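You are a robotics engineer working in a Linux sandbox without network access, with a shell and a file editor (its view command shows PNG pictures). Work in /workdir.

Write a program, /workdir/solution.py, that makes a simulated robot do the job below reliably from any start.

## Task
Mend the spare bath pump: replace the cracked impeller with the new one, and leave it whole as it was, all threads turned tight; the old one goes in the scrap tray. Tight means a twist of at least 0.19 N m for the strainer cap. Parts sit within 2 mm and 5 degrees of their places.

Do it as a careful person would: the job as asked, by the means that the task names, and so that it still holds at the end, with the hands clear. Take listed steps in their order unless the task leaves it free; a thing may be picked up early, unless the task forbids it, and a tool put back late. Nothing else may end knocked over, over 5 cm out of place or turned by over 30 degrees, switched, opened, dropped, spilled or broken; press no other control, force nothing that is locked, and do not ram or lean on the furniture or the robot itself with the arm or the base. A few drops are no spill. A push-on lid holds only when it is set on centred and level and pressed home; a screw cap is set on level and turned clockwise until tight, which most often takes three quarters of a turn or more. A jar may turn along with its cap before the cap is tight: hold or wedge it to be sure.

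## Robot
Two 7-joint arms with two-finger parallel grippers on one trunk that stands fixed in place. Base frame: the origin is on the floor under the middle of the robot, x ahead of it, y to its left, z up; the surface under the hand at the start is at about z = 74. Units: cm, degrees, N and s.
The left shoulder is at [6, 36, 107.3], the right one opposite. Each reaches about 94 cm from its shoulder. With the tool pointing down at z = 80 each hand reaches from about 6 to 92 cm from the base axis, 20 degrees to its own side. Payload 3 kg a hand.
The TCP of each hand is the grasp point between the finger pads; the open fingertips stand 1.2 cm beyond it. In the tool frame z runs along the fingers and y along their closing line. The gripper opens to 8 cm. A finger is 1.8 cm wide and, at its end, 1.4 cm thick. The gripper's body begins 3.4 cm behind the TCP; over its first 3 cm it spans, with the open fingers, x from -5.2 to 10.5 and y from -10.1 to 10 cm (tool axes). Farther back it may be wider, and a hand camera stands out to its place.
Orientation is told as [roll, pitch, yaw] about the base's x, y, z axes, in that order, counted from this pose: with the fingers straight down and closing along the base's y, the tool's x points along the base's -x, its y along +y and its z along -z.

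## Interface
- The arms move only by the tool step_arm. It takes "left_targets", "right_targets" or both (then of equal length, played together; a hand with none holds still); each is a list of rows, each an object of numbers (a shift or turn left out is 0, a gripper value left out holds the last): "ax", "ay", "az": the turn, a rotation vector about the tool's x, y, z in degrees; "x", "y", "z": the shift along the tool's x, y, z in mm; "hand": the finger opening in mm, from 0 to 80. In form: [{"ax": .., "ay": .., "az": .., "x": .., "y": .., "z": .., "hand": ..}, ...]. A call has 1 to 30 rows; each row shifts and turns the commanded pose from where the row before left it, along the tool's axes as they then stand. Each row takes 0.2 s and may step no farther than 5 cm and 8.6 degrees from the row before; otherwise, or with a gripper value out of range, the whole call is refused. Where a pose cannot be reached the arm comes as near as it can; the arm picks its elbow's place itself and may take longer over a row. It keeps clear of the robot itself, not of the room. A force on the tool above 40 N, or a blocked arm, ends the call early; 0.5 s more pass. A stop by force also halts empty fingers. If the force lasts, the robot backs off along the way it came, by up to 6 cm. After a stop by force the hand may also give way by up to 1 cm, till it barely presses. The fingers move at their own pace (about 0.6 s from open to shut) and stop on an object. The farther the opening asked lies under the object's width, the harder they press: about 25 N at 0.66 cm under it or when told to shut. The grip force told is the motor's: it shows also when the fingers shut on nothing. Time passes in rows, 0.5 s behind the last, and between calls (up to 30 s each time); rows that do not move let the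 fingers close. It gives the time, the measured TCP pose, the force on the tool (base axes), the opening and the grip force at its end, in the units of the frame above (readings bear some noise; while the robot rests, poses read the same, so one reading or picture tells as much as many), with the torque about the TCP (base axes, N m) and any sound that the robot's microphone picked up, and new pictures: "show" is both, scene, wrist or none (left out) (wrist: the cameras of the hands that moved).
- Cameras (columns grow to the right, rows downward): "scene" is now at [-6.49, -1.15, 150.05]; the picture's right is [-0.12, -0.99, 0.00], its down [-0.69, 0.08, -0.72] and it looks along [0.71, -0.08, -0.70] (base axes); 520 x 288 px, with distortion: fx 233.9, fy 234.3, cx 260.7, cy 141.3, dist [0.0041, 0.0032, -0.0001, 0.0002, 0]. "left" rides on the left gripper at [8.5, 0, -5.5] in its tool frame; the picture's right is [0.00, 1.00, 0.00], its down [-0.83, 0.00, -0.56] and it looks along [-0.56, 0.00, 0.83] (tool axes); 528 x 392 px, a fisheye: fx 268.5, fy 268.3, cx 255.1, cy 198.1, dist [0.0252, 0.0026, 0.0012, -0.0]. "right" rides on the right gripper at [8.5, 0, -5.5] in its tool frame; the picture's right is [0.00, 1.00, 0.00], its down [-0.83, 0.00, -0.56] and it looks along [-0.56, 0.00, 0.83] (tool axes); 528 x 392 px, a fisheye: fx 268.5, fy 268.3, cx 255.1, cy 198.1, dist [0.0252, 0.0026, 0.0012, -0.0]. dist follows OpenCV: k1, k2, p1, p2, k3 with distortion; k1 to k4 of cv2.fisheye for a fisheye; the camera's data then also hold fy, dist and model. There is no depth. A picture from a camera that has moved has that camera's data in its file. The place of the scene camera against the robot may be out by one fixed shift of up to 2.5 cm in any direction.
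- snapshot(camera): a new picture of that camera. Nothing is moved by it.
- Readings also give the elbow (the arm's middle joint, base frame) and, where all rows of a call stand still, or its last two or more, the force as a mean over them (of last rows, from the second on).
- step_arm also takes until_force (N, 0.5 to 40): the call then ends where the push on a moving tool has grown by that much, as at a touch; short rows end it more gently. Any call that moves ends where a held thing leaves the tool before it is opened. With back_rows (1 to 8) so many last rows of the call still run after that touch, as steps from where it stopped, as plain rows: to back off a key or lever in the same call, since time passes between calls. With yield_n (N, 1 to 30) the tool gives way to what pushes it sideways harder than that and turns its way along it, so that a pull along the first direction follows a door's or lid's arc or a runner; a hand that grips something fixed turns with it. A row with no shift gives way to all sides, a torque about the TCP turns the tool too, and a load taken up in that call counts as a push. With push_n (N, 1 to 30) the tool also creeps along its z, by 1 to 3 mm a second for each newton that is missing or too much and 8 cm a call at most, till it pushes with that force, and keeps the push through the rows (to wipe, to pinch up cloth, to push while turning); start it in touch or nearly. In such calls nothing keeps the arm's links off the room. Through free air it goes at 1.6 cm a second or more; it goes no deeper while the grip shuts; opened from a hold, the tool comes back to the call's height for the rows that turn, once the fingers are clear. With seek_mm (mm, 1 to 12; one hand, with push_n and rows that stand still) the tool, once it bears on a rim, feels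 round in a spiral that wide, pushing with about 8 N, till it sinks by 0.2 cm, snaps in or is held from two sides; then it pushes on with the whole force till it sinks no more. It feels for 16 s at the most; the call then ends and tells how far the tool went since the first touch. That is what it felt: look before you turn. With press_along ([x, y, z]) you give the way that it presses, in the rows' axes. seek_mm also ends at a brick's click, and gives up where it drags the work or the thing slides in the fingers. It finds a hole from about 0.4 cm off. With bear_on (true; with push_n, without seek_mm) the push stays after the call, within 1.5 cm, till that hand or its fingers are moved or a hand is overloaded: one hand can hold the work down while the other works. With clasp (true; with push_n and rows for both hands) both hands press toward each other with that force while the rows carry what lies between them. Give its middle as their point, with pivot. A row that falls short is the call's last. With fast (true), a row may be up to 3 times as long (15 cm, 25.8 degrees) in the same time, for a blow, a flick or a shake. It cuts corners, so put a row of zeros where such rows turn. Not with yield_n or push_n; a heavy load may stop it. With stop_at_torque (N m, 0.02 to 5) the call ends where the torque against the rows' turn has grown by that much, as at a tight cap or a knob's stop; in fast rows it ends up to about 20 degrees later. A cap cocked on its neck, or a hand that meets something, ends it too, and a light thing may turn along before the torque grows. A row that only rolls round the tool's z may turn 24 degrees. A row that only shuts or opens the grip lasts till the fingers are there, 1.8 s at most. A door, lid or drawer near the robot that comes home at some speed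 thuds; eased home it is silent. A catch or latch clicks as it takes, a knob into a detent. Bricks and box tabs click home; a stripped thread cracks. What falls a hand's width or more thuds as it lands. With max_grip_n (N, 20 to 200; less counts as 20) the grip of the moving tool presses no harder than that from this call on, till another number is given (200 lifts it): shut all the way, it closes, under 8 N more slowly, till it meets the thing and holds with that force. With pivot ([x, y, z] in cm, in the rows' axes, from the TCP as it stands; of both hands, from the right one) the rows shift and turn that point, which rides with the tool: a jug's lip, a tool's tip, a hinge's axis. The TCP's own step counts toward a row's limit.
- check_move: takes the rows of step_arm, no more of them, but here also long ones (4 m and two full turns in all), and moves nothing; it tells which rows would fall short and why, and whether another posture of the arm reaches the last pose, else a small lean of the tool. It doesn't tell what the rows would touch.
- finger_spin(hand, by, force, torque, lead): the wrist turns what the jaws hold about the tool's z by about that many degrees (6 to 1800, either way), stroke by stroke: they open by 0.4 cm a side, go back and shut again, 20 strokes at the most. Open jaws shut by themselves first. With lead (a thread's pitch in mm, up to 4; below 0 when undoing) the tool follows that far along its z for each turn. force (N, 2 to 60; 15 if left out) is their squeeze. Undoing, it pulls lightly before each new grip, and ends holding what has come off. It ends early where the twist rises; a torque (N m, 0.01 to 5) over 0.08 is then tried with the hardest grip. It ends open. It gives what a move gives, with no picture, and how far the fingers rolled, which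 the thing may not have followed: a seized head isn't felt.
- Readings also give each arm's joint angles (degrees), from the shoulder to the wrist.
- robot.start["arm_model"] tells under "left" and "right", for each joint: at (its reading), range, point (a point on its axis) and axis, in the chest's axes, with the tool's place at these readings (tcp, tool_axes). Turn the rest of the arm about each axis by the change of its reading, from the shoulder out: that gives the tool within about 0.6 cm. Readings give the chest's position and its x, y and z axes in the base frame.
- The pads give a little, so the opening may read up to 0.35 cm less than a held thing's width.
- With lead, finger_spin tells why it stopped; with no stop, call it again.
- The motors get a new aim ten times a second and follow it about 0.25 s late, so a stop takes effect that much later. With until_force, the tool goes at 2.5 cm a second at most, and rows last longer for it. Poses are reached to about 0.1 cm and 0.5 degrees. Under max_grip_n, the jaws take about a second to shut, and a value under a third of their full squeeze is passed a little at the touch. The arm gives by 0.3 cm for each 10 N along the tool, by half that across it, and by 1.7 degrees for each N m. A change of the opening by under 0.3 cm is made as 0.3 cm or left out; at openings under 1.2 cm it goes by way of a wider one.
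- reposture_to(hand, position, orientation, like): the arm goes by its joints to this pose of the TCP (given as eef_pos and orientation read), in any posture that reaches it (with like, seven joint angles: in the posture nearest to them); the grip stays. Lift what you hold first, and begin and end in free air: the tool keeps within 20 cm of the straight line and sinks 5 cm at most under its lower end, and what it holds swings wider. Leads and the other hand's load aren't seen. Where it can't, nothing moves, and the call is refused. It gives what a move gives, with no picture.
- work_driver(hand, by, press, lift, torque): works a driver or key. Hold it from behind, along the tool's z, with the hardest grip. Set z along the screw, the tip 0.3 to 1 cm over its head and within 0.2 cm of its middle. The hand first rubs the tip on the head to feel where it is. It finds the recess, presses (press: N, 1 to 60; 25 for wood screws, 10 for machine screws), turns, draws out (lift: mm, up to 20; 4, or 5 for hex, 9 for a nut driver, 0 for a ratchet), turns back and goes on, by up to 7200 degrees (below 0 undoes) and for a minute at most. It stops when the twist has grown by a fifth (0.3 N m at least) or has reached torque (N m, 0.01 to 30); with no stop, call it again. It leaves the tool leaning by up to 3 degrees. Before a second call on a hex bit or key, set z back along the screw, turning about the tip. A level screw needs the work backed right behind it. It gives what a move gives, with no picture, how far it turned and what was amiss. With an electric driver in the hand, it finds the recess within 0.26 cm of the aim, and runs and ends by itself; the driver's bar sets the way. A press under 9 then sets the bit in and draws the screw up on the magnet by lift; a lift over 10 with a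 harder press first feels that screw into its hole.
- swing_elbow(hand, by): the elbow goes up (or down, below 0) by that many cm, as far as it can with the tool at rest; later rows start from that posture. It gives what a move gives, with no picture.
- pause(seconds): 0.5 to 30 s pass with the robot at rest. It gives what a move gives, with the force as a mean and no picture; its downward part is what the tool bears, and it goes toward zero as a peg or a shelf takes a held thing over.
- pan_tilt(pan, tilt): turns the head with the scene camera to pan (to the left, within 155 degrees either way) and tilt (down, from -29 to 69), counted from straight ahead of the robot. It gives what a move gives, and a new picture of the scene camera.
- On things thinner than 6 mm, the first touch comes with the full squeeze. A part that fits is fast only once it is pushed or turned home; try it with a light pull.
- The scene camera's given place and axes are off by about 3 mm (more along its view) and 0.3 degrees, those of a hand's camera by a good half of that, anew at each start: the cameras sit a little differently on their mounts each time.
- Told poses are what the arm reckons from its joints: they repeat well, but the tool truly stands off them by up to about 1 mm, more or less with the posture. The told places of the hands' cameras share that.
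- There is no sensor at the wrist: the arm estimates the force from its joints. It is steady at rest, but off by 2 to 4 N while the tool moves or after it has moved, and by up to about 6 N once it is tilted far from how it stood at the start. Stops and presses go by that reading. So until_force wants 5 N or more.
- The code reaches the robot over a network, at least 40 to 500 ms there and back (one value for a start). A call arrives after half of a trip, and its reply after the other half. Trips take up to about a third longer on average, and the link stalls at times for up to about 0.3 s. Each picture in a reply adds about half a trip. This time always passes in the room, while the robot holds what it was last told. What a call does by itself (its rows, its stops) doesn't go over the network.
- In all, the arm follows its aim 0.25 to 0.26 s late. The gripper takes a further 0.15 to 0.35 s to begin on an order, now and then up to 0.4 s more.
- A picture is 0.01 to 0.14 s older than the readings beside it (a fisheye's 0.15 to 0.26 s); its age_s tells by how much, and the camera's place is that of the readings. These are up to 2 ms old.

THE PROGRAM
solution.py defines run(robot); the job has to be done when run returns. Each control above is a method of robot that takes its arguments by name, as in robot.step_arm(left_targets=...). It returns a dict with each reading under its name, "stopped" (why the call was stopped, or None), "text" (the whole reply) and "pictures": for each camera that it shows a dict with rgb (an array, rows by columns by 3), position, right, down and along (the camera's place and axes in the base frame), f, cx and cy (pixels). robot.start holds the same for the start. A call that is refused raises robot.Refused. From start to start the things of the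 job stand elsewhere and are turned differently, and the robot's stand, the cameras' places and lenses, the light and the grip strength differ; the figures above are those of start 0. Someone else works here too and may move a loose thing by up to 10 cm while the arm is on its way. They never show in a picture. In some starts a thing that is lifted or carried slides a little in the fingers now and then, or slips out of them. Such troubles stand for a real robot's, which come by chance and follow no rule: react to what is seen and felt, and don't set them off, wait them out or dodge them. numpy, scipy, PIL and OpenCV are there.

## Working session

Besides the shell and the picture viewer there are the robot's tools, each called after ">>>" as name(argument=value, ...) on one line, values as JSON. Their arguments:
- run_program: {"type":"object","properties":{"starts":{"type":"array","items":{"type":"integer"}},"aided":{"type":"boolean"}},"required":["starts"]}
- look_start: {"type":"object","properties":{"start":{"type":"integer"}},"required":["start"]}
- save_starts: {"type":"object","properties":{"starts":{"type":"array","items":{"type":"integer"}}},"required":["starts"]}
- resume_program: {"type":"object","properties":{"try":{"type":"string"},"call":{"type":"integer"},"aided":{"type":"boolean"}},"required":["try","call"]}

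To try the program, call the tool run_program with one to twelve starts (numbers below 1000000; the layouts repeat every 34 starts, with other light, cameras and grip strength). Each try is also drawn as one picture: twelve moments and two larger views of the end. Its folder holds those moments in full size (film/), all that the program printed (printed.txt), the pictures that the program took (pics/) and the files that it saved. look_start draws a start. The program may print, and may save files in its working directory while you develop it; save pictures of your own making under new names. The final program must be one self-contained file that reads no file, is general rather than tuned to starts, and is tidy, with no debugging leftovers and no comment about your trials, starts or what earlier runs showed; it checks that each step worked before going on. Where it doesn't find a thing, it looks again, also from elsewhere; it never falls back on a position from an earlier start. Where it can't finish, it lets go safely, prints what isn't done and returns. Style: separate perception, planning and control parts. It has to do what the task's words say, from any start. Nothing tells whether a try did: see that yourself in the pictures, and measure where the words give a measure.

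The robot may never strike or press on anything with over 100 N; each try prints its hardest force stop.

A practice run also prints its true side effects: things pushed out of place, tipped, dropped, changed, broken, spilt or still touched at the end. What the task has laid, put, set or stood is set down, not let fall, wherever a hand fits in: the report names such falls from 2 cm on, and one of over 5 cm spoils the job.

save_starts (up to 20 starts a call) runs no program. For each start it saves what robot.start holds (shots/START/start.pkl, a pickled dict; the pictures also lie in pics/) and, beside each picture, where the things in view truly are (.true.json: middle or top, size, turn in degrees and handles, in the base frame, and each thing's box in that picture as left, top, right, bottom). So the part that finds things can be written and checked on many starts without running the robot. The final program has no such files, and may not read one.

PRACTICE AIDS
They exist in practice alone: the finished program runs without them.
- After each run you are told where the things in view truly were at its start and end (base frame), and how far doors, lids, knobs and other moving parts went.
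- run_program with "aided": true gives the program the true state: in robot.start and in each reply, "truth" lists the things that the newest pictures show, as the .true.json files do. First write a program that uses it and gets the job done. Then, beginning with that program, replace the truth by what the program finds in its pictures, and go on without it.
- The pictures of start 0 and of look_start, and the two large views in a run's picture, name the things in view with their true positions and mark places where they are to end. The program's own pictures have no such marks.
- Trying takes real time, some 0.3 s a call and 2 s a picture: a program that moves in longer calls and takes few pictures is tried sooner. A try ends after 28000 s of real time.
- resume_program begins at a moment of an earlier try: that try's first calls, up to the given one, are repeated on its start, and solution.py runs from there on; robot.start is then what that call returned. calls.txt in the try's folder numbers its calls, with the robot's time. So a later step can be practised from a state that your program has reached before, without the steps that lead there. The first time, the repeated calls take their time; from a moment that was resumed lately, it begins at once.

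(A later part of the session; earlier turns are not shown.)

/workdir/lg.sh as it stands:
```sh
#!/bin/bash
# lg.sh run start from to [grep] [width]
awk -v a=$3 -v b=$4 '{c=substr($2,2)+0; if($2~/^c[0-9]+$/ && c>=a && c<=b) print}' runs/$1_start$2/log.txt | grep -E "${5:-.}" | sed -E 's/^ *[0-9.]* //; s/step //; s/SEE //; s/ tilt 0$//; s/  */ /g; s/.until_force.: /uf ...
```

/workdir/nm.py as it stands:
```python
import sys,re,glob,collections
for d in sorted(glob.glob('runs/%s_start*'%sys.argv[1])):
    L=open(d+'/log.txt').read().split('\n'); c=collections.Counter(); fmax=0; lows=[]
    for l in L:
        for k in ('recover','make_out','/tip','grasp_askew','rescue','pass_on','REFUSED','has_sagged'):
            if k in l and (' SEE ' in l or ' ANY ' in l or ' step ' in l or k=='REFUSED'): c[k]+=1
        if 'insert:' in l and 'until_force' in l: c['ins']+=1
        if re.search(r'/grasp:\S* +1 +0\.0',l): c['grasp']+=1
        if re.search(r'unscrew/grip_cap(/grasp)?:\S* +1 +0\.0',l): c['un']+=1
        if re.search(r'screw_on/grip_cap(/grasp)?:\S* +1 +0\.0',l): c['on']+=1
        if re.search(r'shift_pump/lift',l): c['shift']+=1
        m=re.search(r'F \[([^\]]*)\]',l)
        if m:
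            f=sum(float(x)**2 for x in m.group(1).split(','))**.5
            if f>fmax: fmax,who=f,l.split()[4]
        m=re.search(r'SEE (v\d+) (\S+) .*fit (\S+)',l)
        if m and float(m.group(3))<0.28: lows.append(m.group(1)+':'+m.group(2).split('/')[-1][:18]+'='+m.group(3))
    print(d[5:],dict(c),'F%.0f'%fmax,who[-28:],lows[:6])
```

```bash
cd /workdir && python3 nm.py 046; ./lg.sh 046 121 0 500 'left the tool|ANY|/tip:.* 0.0 |find_patch|thud|Sound|sound' 190 | head -20; grep -il "thud\|crack[s ]" runs/046_*/log.txt
```

```text
046_start113 {'grasp': 12, 'shift': 2, 'pass_on': 6, 'un': 16, 'ins': 4, 'on': 16} F11 unscrew/cap_is_free: ['v037:sight:new_impeller=0.27']
046_start114 {'grasp': 12, 'shift': 2, 'pass_on': 6, 'un': 16, 'ins': 4, 'on': 15} F9 unscrew/cap_is_free: []
046_start115 {'grasp': 11, 'shift': 2, 'un': 16, 'ins': 4, 'on': 16} F11 unscrew/cap_is_free: []
046_start116 {'grasp': 11, 'shift': 2, 'un': 16, 'ins': 7, 'on': 16} F11 p/put_in/insert:strainer_cap ['v029:sight:cracked_impe=0.27']
046_start117 {'grasp': 10, 'pass_on': 6, 'un': 15, 'ins': 4, 'on': 16} F9 unscrew/cap_is_free: []
046_start118 {'grasp': 11, 'shift': 2, 'un': 15, 'make_out': 4, 'ins': 4, 'on': 15} F13 unscrew/cap_is_free: ['v029:in_jaws:new_impell=0.10']
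046_start119 {'grasp': 12, 'shift': 2, 'pass_on': 6, 'un': 16, 'ins': 4, 'on': 15} F10 unscrew/cap_is_free: []
046_start120 {'grasp': 11, 'shift': 2, 'un': 15, 'ins': 4, 'on': 16, 'make_out': 4} F9 unscrew/cap_is_free: ['v043:in_jaws:cracked_im=0.00', 'v047:in_jaws:cracked_im=0.26']
046_start121 {'grasp': 12, 'shift': 2, 'un': 15, 'ins': 4, 'recover': 6, 'make_out': 16, '/tip': 35, 'on': 16} F11 unscrew/cap_is_free: []
046_start122 {'grasp': 11, 'shift': 2, 'un': 15, 'ins': 7, 'on': 16} F13 p/put_in/insert:strainer_cap ['v034:sight:new_impeller=0.27']
046_start123 {'grasp': 12, 'shift': 2, 'pass_on': 6, 'un': 16, 'ins': 9, 'on': 15} F9 unscrew/cap_is_free: ['v048:spot:strainer_cap=0.14']
046_start124 {'grasp': 12, 'shift': 2, 'pass_on': 6, 'un': 15, 'ins': 4, 'on': 16} F10 unscrew/cap_is_free: ['v037:sight:new_impeller=0.27']
c241 l put_in/insert/travel:filter 5 [73.03, 4.37, 89.58] F [-0.6, 1.1, -1.7] Tz 0.03 0.27 w 3.46 0.1 STOP row 5 the held thing left the tool
c246 ANY v037 put_in/recover/find/search/make_out:filter [73.09 4.36] fit 1.00 180.0 [0. 15.]
c249 ANY v038 put_in/recover/find/search/make_out:filter [73.1 4.39] fit 0.98 180.0 [0. 15.]
c254 l put_in/take/tip:filter 1 0.0 [73.1, 4.42, 75.71] F [-1.2, -0.5, 0.2] Tz 0.12 0.27 w 4.5 24.0 
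c265 l put_in/take/tip:filter 1 69.0 [71.1, 2.36, 76.56] F [-0.1, -0.5, 1.8] Tz 0.21 0.48 w 6.9 0.0 
c266 l put_in/take/tip:filter 4 [71.11, 2.35, 82.03] F [-1.1, -1.3, -1.4] Tz 0.25 0.47 w 6.9 0.0 
c269 ANY v039 put_in/take/find/search/make_out:filter [71.7 2.87] fit 0.57 90.0 [66. 246.]
c272 ANY v040 put_in/take/find/search/make_out:filter [71.7 2.87] fit 0.52 90.0 [66. 246.]
c278 l put_in/take/tip:filter 1 0.0 [71.72, 2.93, 76.28] F [-1.5, -1.3, 1.5] Tz 0.08 0.44 w 4.43 23.2 
c289 l put_in/take/tip:filter 1 69.0 [71.7, 32.86, 76.63] F [-2.0, 0.8, 0.8] Tz -0.03 0.51 w 6.92 0.0 
c293 ANY v041 put_in/take/find/search/make_out:filter [69.9 34.91] fit 0.62 90.0 [60. 240.]
c296 ANY v042 put_in/take/find/search/make_out:filter [69.78 34.91] fit 0.55 90.0 [60. 240.]
c299 l put_in/take/tip:filter 11 {uf8.0} [69.77, 34.88, 76.22] F [-1.0, -0.2, 1.1] Tz 0.2 0.4 w 6.92 0.0 
c300 l put_in/take/tip:filter 1 0.0 [69.76, 34.88, 76.22] F [-1.0, -0.2, 1.1] Tz 0.2 0.41 w 4.48 24.2 
c310 ANY v043 put_in/take/find/search/make_out:filter [71.64 36.48] fit 0.76 0.0 []
c313 ANY v044 put_in/take/find/search/make_out:filter [71.64 36.53] fit 0.75 0.0 []
runs/046_start121/log.txt
```

View /workdir/runs/046_start121/film.png

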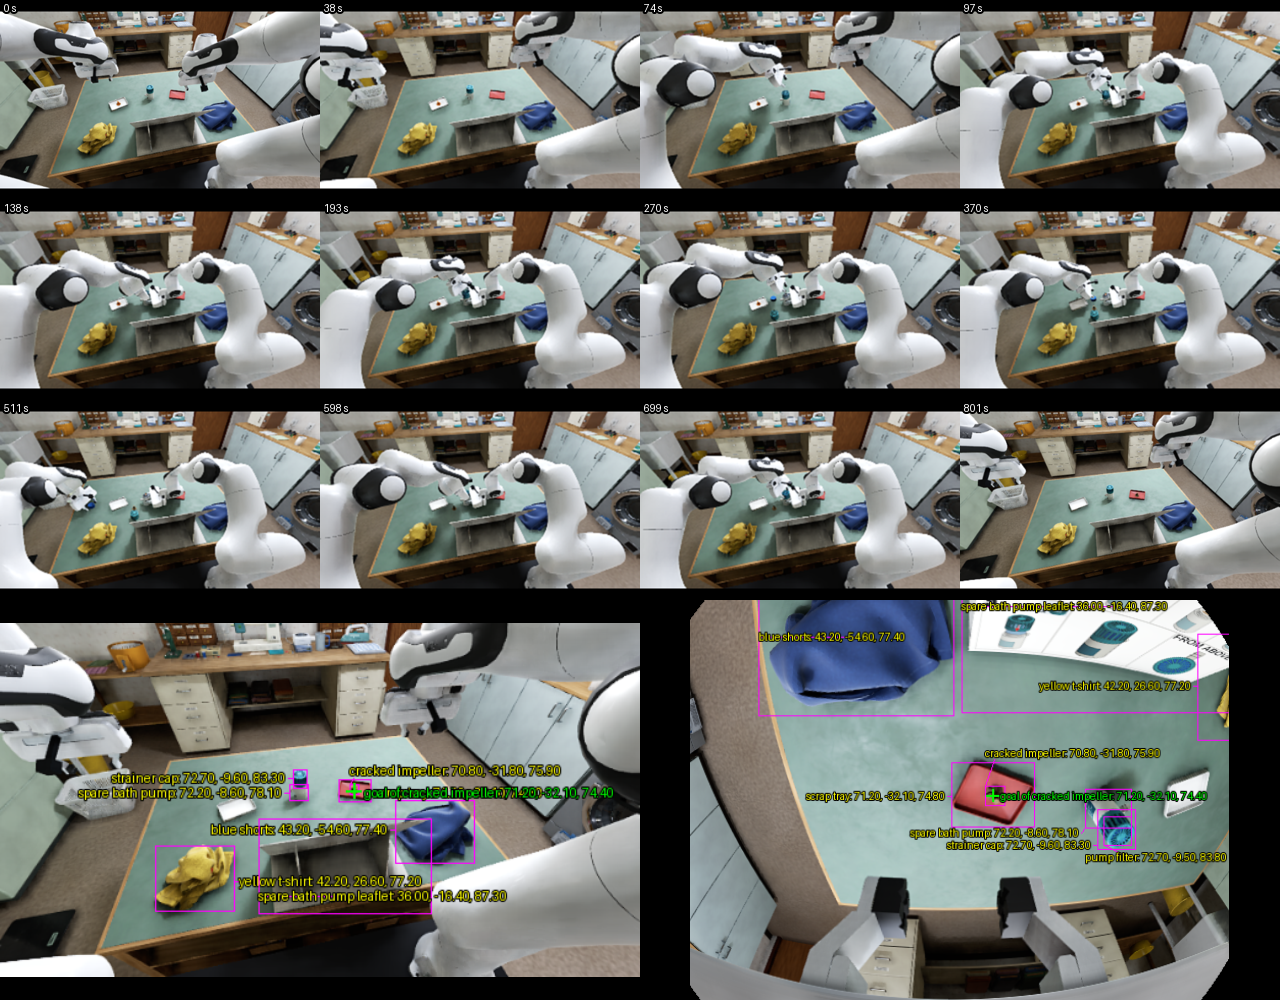

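```bash
cd /workdir && cat mk.sh && ./mk.sh final && wc -l solution.py && awk 'length>120' solution.py | wc -l && grep -nE "open\(|pickle|truth|imwrite|np\.save|TODO|debug|DEBUG|start [0-9]|trial" solution.py; python3 -m pyflakes solution.py 2>&1 | head
```

```text
#!/bin/bash
cd /workdir
if [ "$1" = final ]; then cat src/[a-d]_*.py > solution.py; else cat src/[a-d]_*.py src/z_dev.py > solution.py; fi
python3 -c "import solution" && wc -l solution.py
1895 solution.py
1895 solution.py
0
1134:    def open(self, opening):
1339:            hand.open(part.opening)
1362:        hand.open(part.opening)
1382:        hand.open(held.opening)
1389:            hand.open(min(hand.opening + 0.6, 8.0))
1392:        hand.open(held.opening)
1410:        hand.open(part.opening if hand.holds(part) else 8.0)
1450:        hand.open(8.0)
1510:        hand.open(PUMP.opening)
1523:        hand.open(PUMP.opening)
1571:        worker.open(CAP.opening)
1577:        holder.open(8.0)
1588:        holder.open(8.0)
1629:        worker.open(CAP.opening)
1698:            self.worker.open(CAP.opening)
1721:        self.worker.open(part.opening)
1730:        worker.open(8.0)
1738:        worker.open(8.0)
1786:                worker.open(part.opening)
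1872:                hand.open(max(hand.opening, min(hand.opening + 2.0, 8.0)))
python3.13: No module named pyflakes
```

```bash
cd /workdir && sed -n 1,420p solution.py
```

```text
"""Replace the cracked impeller of the spare bath pump.

The pump is stood on a free spot where one hand can hold its body from the side. The other hand unscrews the
strainer cap, lays out filter, cover and old impeller, fits the new impeller, builds the pump up again and turns
the cap tight. The old impeller then goes into the scrap tray and the pump back to where it stood.

Units are cm, degrees and N, in the base frame. A tool pose is [x, y, z, azimuth, lean]: the hand leans from the
vertical by `lean` toward `azimuth`, camera uppermost, and its fingers close level.
"""
import math
from contextlib import suppress
from dataclasses import dataclass, field, replace

import cv2
import numpy as np
from scipy.sparse.csgraph import dijkstra
from scipy.spatial import ConvexHull
from scipy.spatial.transform import Rotation


# ======================================================================================================
# The things of the job, and geometry
# ======================================================================================================

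TABLE = 74.0
TRAVEL = 112.0
UP = np.array([0.0, 0.0, 1.0])
SIDE = {"left": 1, "right": -1}
OTHER = {"left": "right", "right": "left"}
CAMERA_IN_TOOL = np.array([8.5, 0.0, -5.5])

WORK_LEAN = 32.0
LEAN_LIMITS = (-28.0, 48.0)     # as far as the hand can lean with its fingers down on the table
LOWEST_GRASP = 1.7
HOLD_LEAN = 82.5
HOLD_HEIGHT = TABLE + 5.4
STROKE = 60.0
HOVER = 5.5
CARRY = 3.0
SAG = 2.0     # a carried part may slide down that far in the fingers
PITCH = 0.3
THREAD_LENGTH = 0.8
TIGHT = 0.4

DISH_SIZE = (13.0, 10.0)
DISH_FLOOR = TABLE + 0.4
DISH_RIM = TABLE + 1.6
LEAFLET_WIDTH = 42.0
LEAFLET_PROFILE = ((0.0, 0.0), (13.0, 26.5), (16.0, 26.5), (19.3, 0.0))
CLOTHES_HEIGHT = 12.0
NECK_HEIGHT = TABLE + 8.2
BARB_REACH = 4.9
BARB_HEIGHT = TABLE + 6.0


@dataclass(frozen=True)
class Part:
    name: str
    radius: float
    height: float
    seat: float       # height of its foot when it lies in the pump; for the cap, on top of the thread
    grasp: float      # the grasp point, above its foot
    width: float      # what the jaws read when they hold it
    opening: float    # what the jaws open to around it
    drums: tuple = ()     # (bottom, top, radius) of the cylinders that it is made of, the widest first
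    side_tilt: float = 90.0     # the tilt at which it lies on its side

    def waist(self):
        return sum(self.drums[0][:2]) / 2

    def waist_height(self, tilt):
        """How high the middle of its widest drum is while it rests on the table at a tilt."""
        sine, cosine = math.sin(math.radians(tilt)), math.cos(math.radians(tilt))
        return max(radius * sine - (end - self.waist()) * cosine for *ends, radius in self.drums for end in ends)

    def by_waist(self, tilt):
        """The part as the hand takes it across its waist when it lies at a tilt."""
        radius = math.hypot(self.radius, self.height - self.waist())
        grasp = max(self.waist_height(tilt), LOWEST_GRASP)
        return replace(self, radius=radius, height=grasp + radius, grasp=grasp, width=2.0 * self.radius - 0.2,
                       opening=min(2.0 * self.radius + 2.4, 8.0))


PUMP = Part("pump", 2.85, 11.6, TABLE, 10.3, 5.6, 8.0)
CAP = Part("strainer cap", 2.85, 4.6, TABLE + 7.8, 3.3, 5.6, 7.4, ((0.0, 4.6, 2.85),))
FILTER = Part("filter", 2.25, 2.6, TABLE + 8.5, 1.85, 4.45, 6.8, ((0.0, 2.6, 2.25),))
COVER = Part("cover", 2.35, 2.6, TABLE + 7.6, 2.55, 2.53, 4.8,
             ((0.6, 0.9, 2.35), (0.0, 0.6, 1.85), (0.9, 2.6, 1.27)), 122.0)
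OLD = Part("cracked impeller", 1.7, 3.0, TABLE + 6.6, 3.25, 1.1, 3.5,
           ((0.0, 0.6, 1.7), (0.6, 1.1, 1.4), (1.1, 3.0, 0.56)), 115.0)
NEW = replace(OLD, name="new impeller")
PAIR = Part("cover with the filter on it", 2.35, 3.5, COVER.seat, 1.8, 4.6, 6.8, ((0.6, 3.5, 2.3), (0.0, 0.6, 1.85)))
LOOSE_PARTS = (CAP, FILTER, COVER, OLD, NEW, PAIR)


class Trouble(Exception):
    """A step did not work out."""


class NoWay(Trouble):
    """There is no safe way to do a move, so it was not begun."""


def wrap(angle):
    return (angle + 180.0) % 360.0 - 180.0


def heading(angle):
    angle = np.radians(angle)
    return np.stack([np.cos(angle), np.sin(angle)], -1)


def bearing(vector):
    return np.degrees(np.arctan2(vector[..., 1], vector[..., 0]))


def length(vector):
    return np.linalg.norm(vector, axis=-1)


def joined(xy, *columns):
    """Places in the plane with further columns added; everything is broadcast."""
    xy = np.asarray(xy, float)
    return np.stack(np.broadcast_arrays(xy[..., 0], xy[..., 1], *columns), -1)


def at_height(pose, z):
    return joined(pose[..., :2], z, pose[..., 3], pose[..., 4])


def tool_axes(pose):
    """The tool's x, y and z axes as columns."""
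    out = joined(heading(pose[..., 3]), 0.0)
    lean = np.radians(pose[..., 4:5])
    x = np.sin(lean) * UP - np.cos(lean) * out
    z = -np.sin(lean) * out - np.cos(lean) * UP
    return np.stack([x, np.cross(z, x), z], -1)


def rectangle(centre, yaw, size):
    along, across = heading(yaw) * size[0] / 2, heading(yaw + 90) * size[1] / 2
    return np.array([centre + i * along + j * across for i, j in ((1, 1), (-1, 1), (-1, -1), (1, -1))])


def circle(centre, radius, count=16):
    return np.asarray(centre) + radius * heading(np.arange(count) * 360.0 / count)


def lattice(xs, ys):
    return np.stack(np.meshgrid(xs, ys, indexing="ij"), -1)


def lies_in(place, dish, margin=0.0):
    return dish is not None and all(abs((place - dish[0]) @ heading(dish[1] + turn)) < size / 2 - margin
                                    for turn, size in zip((0, 90), DISH_SIZE))


@dataclass
class Layout:
    """Where things stand: each of dish, tray and leaflet as (centre, yaw)."""
    pump: np.ndarray = None
    barb: float = None
    dish: tuple = None
    tray: tuple = None
    leaflet: tuple = None     # the middle of its foot line, and the way it faces
    heaps: list = field(default_factory=list)
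    parts: dict = field(default_factory=dict)     # loose parts: (place, height of the surface under them)
    fallen: dict = field(default_factory=dict)    # those not upright: (tilt, the ways in which their top may point)

    def floor_at(self, place):
        return DISH_FLOOR if lies_in(place, self.dish) or lies_in(place, self.tray) else TABLE

    def support(self, part, place):
        """The height of what a part at a place rests on, which may be another part."""
        tops = [floor + other.height for other, (where, floor) in self.parts.items()
                if other is not part and length(where - place) < other.radius - 0.3]
        return max([self.floor_at(place), *tops])


# ======================================================================================================
# Perception
# ======================================================================================================

class View:
    """A hand camera's picture, as logarithms of the light in each colour against that of the green table."""

    def __init__(self, picture, misplacement=(0.0, 0.0)):
        self.picture = picture
        self.image_axes = np.array([picture["right"], picture["down"]]).T
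        self.eye = np.array(picture["position"]) + self.image_axes @ misplacement
        light = np.log(picture["rgb"].astype(np.float32) + 10.0)
        rows, columns = np.indices(light.shape[:2])
        down, aside = rows - picture["cy"], np.abs(columns - picture["cx"])
        own_hand = (down > 140) | ((down > 50) & (aside > 80) & (aside < 100 + 1.2 * down))
        self.unhidden = (~own_hand & (np.hypot(down, aside) < 290)).astype(np.float32)
        red, blue = tints(light)
        table = (self.unhidden > 0) & (red < -0.03) & (red > -0.5) & (np.abs(blue) < 0.35)
        if table.mean() > 0.05:
            light -= np.median(light[table][:, 1]) + np.float32([np.median(red[table]), 0, np.median(blue[table])])
        self.light = light

    def project(self, points):
        camera = self.picture
        x, y, z = ((points - self.eye) @ np.array(camera[axis]) for axis in ("right", "down", "along"))
        off_axis = np.maximum(np.hypot(x, y), 1e-9)
        angle = np.arctan2(off_axis, z)
        scale = angle * np.polyval([*camera["dist"][3::-1], 1.0], angle ** 2) / off_axis
        return (np.float32(camera["f"] * x * scale + camera["cx"]), np.float32(camera["fy"] * y * scale + camera["cy"]))

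    def blank(self, points):
        """Paint what the hull of some points covers in the table's colour."""
        corners = np.int32(np.stack(self.project(points), -1))
        cv2.fillConvexPoly(self.light, cv2.convexHull(corners), (0, 0, 0))

    def sample(self, points):
        """The light at a sheet of points, and whether each is in plain sight."""
        columns, rows = self.project(points)
        return (cv2.remap(self.light, columns, rows, cv2.INTER_CUBIC, borderMode=cv2.BORDER_REPLICATE),
                cv2.remap(self.unhidden, columns, rows, cv2.INTER_NEAREST))


def tints(light):
    return light[..., 0] - light[..., 1], light[..., 2] - light[..., 1]


def over(value, edge, softness=0.1):
    return np.clip(0.5 + (value - edge) / softness, 0.0, 1.0)


def looks(colour, light):
    """How well light fits a colour, from 0 to 1."""
    red, blue = tints(light)
    if colour == "white":
        return np.clip(np.minimum(light[..., 0], light[..., 2]) + 0.1, 0.0, 0.8) / 0.8
    if colour == "red":
        return np.clip(red / 0.7, 0.0, 1.0) * over(blue, -0.22)
    if colour == "teal":
        return over(-red, 0.2, 0.2) * over(0.42, blue)
    if colour == "blue":
        return over(-red, 0.1) * over(blue, 0.36)
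    if colour == "orange":
        return over(red, 0.55, 0.2) * over(-blue, 0.3, 0.2)
    if colour == "brown":
        return over(red, 0.27) * over(0.7, red, 0.2) * over(-blue, 0.03)
    if colour == "grey":
        return over(red, 0.0) * over(0.27, red) * over(blue, 0.05) * over(0.35, blue) * over(0.1, light[..., 1], 0.3)
    return np.maximum(over(-blue, 0.4) * over(red, 0.1), over(blue, 0.35) * over(red, -0.3))    # cloth


def correlate(image, kernel):
    return cv2.filter2D(np.float32(image), -1, np.float32(kernel), borderType=cv2.BORDER_CONSTANT)


def offsets(half, cell):
    steps = np.arange(-round(half / cell), round(half / cell) + 1) * cell
    return lattice(steps, steps)


class Chart:
    """What several views together show on level planes over the table."""

    CELL = 0.4

    def __init__(self, views, low=(22.0, -72.0), high=(115.0, 72.0)):
        self.views = views
        self.grid = lattice(*(np.arange(a, b, self.CELL) for a, b in zip(low, high)))

    def colour(self, colour, z, unseen=0.0):
        total, weights = 1e-3 * unseen, 1e-3
        points = joined(self.grid, z)
        for view in self.views:
            light, seen = view.sample(points)
            weight = cv2.blur(seen, (5, 5)) * seen * ((view.eye[2] - z) / length(points - view.eye)) ** 3
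            total, weights = total + weight * looks(colour, light), weights + weight
        return total / weights

    def best(self, scores, allowed):
        scores = np.where(allowed, scores, -1.0)
        index = np.unravel_index(scores.argmax(), scores.shape)
        return float(scores[index]), self.grid[index]

    def match(self, image, pattern, half, yaws, allowed):
        """The best (score, centre, yaw) for a pattern given as a function of its own two coordinates."""
        around, results = offsets(half, self.CELL), []
        for yaw in yaws:
            kernel = pattern(around @ heading(yaw), around @ heading(yaw + 90))
            results.append((*self.best(correlate(image, kernel / kernel[kernel > 0].sum()), allowed(yaw)), yaw))
        return max(results, key=lambda result: result[0])

    def spot(self, colour, z, radius, allowed):
        disc = length(offsets(radius, self.CELL)) <= radius
        return self.best(correlate(self.colour(colour, z), disc / disc.sum()), allowed)

    def leaflet(self):
        def foot(ahead, aside):
            edge = np.clip(-ahead / self.CELL, -1, 1) * over(2.0, np.abs(ahead), self.CELL)
            return edge * (2 * over(LEAFLET_WIDTH / 2, np.abs(aside), self.CELL) - 1) * (np.abs(aside) < 25)

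        def faces_the_table(yaw):
            return ((np.array([68.0, 0.0]) - self.grid) @ heading(yaw) > 0) & (np.abs(self.grid[..., 1]) < 35)

        white = self.colour("white", TABLE)
        yaws = np.concatenate([np.arange(-36, 37, 2), np.arange(144, 217, 2)])
        score, centre, yaw = self.match(white, foot, 26, yaws, faces_the_table)
        return (centre, yaw) if score > 0.08 else None

    def dish(self, colour, allowed):
        def rim(along, across):
            outside = np.maximum(np.abs(along) - DISH_SIZE[0] / 2, np.abs(across) - DISH_SIZE[1] / 2)
            kernel = np.clip(-outside / self.CELL, -1, 1) * (np.abs(outside + 0.5) < 2.5)
            return np.where(kernel > 0, kernel, kernel * kernel[kernel > 0].sum() / -kernel[kernel < 0].sum())

        image = self.colour(colour, TABLE + 1.0, 0.4)
        score, centre, yaw = self.match(image, rim, 11, range(0, 180, 4), lambda _: allowed)
        return (centre, yaw) if score > 0.15 else None

    def heaps(self):
        cloth = cv2.morphologyEx(np.uint8(self.colour("cloth", TABLE + 2.0) > 0.4), cv2.MORPH_OPEN, np.ones((7, 7)))
        contours, _ = cv2.findContours(cloth, cv2.RETR_EXTERNAL, cv2.CHAIN_APPROX_SIMPLE)
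        outlines = [cv2.approxPolyDP(cv2.convexHull(c), 2, True)[:, 0] for c in contours
                    if cv2.contourArea(c) * self.CELL ** 2 > 50]
        return [self.grid[outline[:, 1], outline[:, 0]] for outline in outlines]

    def clear_of(self, leaflet, heaps):
        """Where neither the leaflet with its pictures of the parts nor a heap of clothes shows."""
        clear = (np.abs(self.grid[..., 1]) < 55) & (self.grid[..., 0] > 35) & (self.grid[..., 0] < 98)
        if leaflet:
            away = self.grid - leaflet[0]
            ahead, aside = away @ heading(leaflet[1]), np.abs(away @ heading(leaflet[1] + 90))
            clear &= (ahead > 3.0) | (aside > LEAFLET_WIDTH / 2 + 5 - ahead)
        for outline in heaps:
            clear &= prism(outline, TABLE + 1).distance(joined(self.grid, TABLE - 2)) > 1.0
        return clear


def read_layout(views):
    """Everything that the overview shows; what it does not show stays None."""
    chart, layout = Chart(views), Layout()
    layout.leaflet, layout.heaps = chart.leaflet(), chart.heaps()
    clear = chart.clear_of(layout.leaflet, layout.heaps)
    layout.dish, layout.tray = chart.dish("white", clear), chart.dish("red", clear)
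    score, place = chart.spot("teal", TABLE + PUMP.height, 2.5, clear)
    if score > 0.2:
        layout.pump = place
    score, place = chart.spot("orange", TABLE + 1.2, 1.5, clear)
    if score > 0.2:
        layout.parts[NEW] = (place, layout.floor_at(place))
    return layout


def find_dish(view, colour, around):
    chart = Chart([view], around - 24.0, around + 24.0)
    return chart.dish(colour, length(chart.grid - around) < 12.0)


@dataclass(frozen=True)
class Shape:
    """How a round thing shows from above. Heights count from its foot."""
    rings: tuple          # (height, radius, weight) of each round edge; below 0 for one that it must lack
    colour: str = None
    patch: tuple = None   # (height, inner radius, outer radius) of where it has that colour
    spokes: tuple = None  # the same, of where its edges run outward
    least_fit: float = 0.2


IMPELLER_RINGS = ((0.25, 1.68, 2), (3.0, 0.58, 1))
SHAPES = {
    PUMP: Shape(((11.3, 2.8, 1),), spokes=(11.6, 1.1, 2.0), least_fit=0.25),
    CAP: Shape(((4.3, 2.8, 1),), spokes=(4.6, 1.1, 2.0), least_fit=0.25),
    FILTER: Shape(((2.5, 2.22, 1),), "blue", (2.6, 0.0, 2.0)),
    COVER: Shape(((0.9, 2.35, 1), (2.6, 0.83, 1)), "grey", (0.9, 1.4, 2.2)),
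    PAIR: Shape(((3.4, 2.22, 1),), "blue", (3.5, 0.0, 2.0)),
    OLD: Shape(IMPELLER_RINGS, "brown", (3.0, 0.0, 0.5)),
    NEW: Shape(IMPELLER_RINGS, "orange", (1.5, 0.0, 1.2)),
}
UPSIDE_DOWN = {
    CAP: Shape(((4.6, 2.8, 1), (4.6, 2.45, 3)), "teal", (4.6, 1.0, 2.8), least_fit=0.3),
    FILTER: Shape(((2.5, 2.22, 1), (2.6, 1.3, 3)), "blue", (2.6, 1.4, 2.1), least_fit=0.15),
    COVER: Shape(((2.6, 1.87, 1), (2.6, 0.83, 1), (2.0, 2.35, 2), (2.6, 1.25, -1.5)), "grey", (2.6, 1.0, 1.8),
                 least_fit=0.29),
}
COLOURS = {CAP: "teal", FILTER: "blue", COVER: "grey", PAIR: "blue", OLD: "brown", NEW: "orange"}
LEAST_PATCH = {"teal": 9.0, "blue": 6.0, "grey": 9.5, "brown": 3.0, "orange": 3.0}    # the bare pump shows less
NECK = Shape(((8.2, 1.83, 1), (8.2, 2.4, 1), (7.0, 2.8, 1)))
FINE = 0.06


def edge_directions(view, points):
    """Edges on a level sheet of points: complex numbers up to size 1, at twice the angle of the edge's normal."""
    light = cv2.GaussianBlur(view.sample(points)[0], (0, 0), 0.9)
    slope = cv2.Sobel(light, cv2.CV_32F, 0, 1) + 1j * cv2.Sobel(light, cv2.CV_32F, 1, 0)
    strength = np.float32((np.abs(slope) ** 2).sum(-1))
    return (slope ** 2).sum(-1) / (cv2.dilate(strength, np.ones((5, 5))) + 0.25 ** 2)


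def find_round(view, shape, foot, around, reach):
    """The centre, within `reach` of `around`, where a shape with its foot at that height fits best, and the fit."""
    nearby = offsets(3.0, FINE)
    distance, twice = length(nearby), np.exp(2j * np.radians(bearing(nearby)))
    grid = around + offsets(reach + 3.1, FINE)

    def roundness(height, zone):
        edges, kernel = edge_directions(view, joined(grid, foot + height)), twice * zone / zone.sum()
        return correlate(edges.real, kernel.real) + correlate(edges.imag, kernel.imag)

    terms = [(weight, roundness(height, np.exp(-0.5 * ((distance - radius) / 0.05) ** 2)))
             for height, radius, weight in shape.rings]
    if shape.spokes:
        height, inner, outer = shape.spokes
        terms.append((2, -roundness(height, (distance > inner) & (distance < outer))))
    fit = sum(weight * term for weight, term in terms) / sum(weight for weight, _ in terms)
    if shape.colour:
        height, inner, outer = shape.patch
        zone = (distance >= inner) & (distance < outer)
        share = correlate(looks(shape.colour, view.sample(joined(grid, foot + height))[0]), zone / zone.sum())
        fit = fit * np.clip(share / 0.4, 0.0, 1.0)
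    fit = np.where(length(grid - around) <= reach, fit, 0.0)
    i, j = np.unravel_index(fit.argmax(), fit.shape)
    if fit[i, j] <= 0:
        return around, 0.0
```

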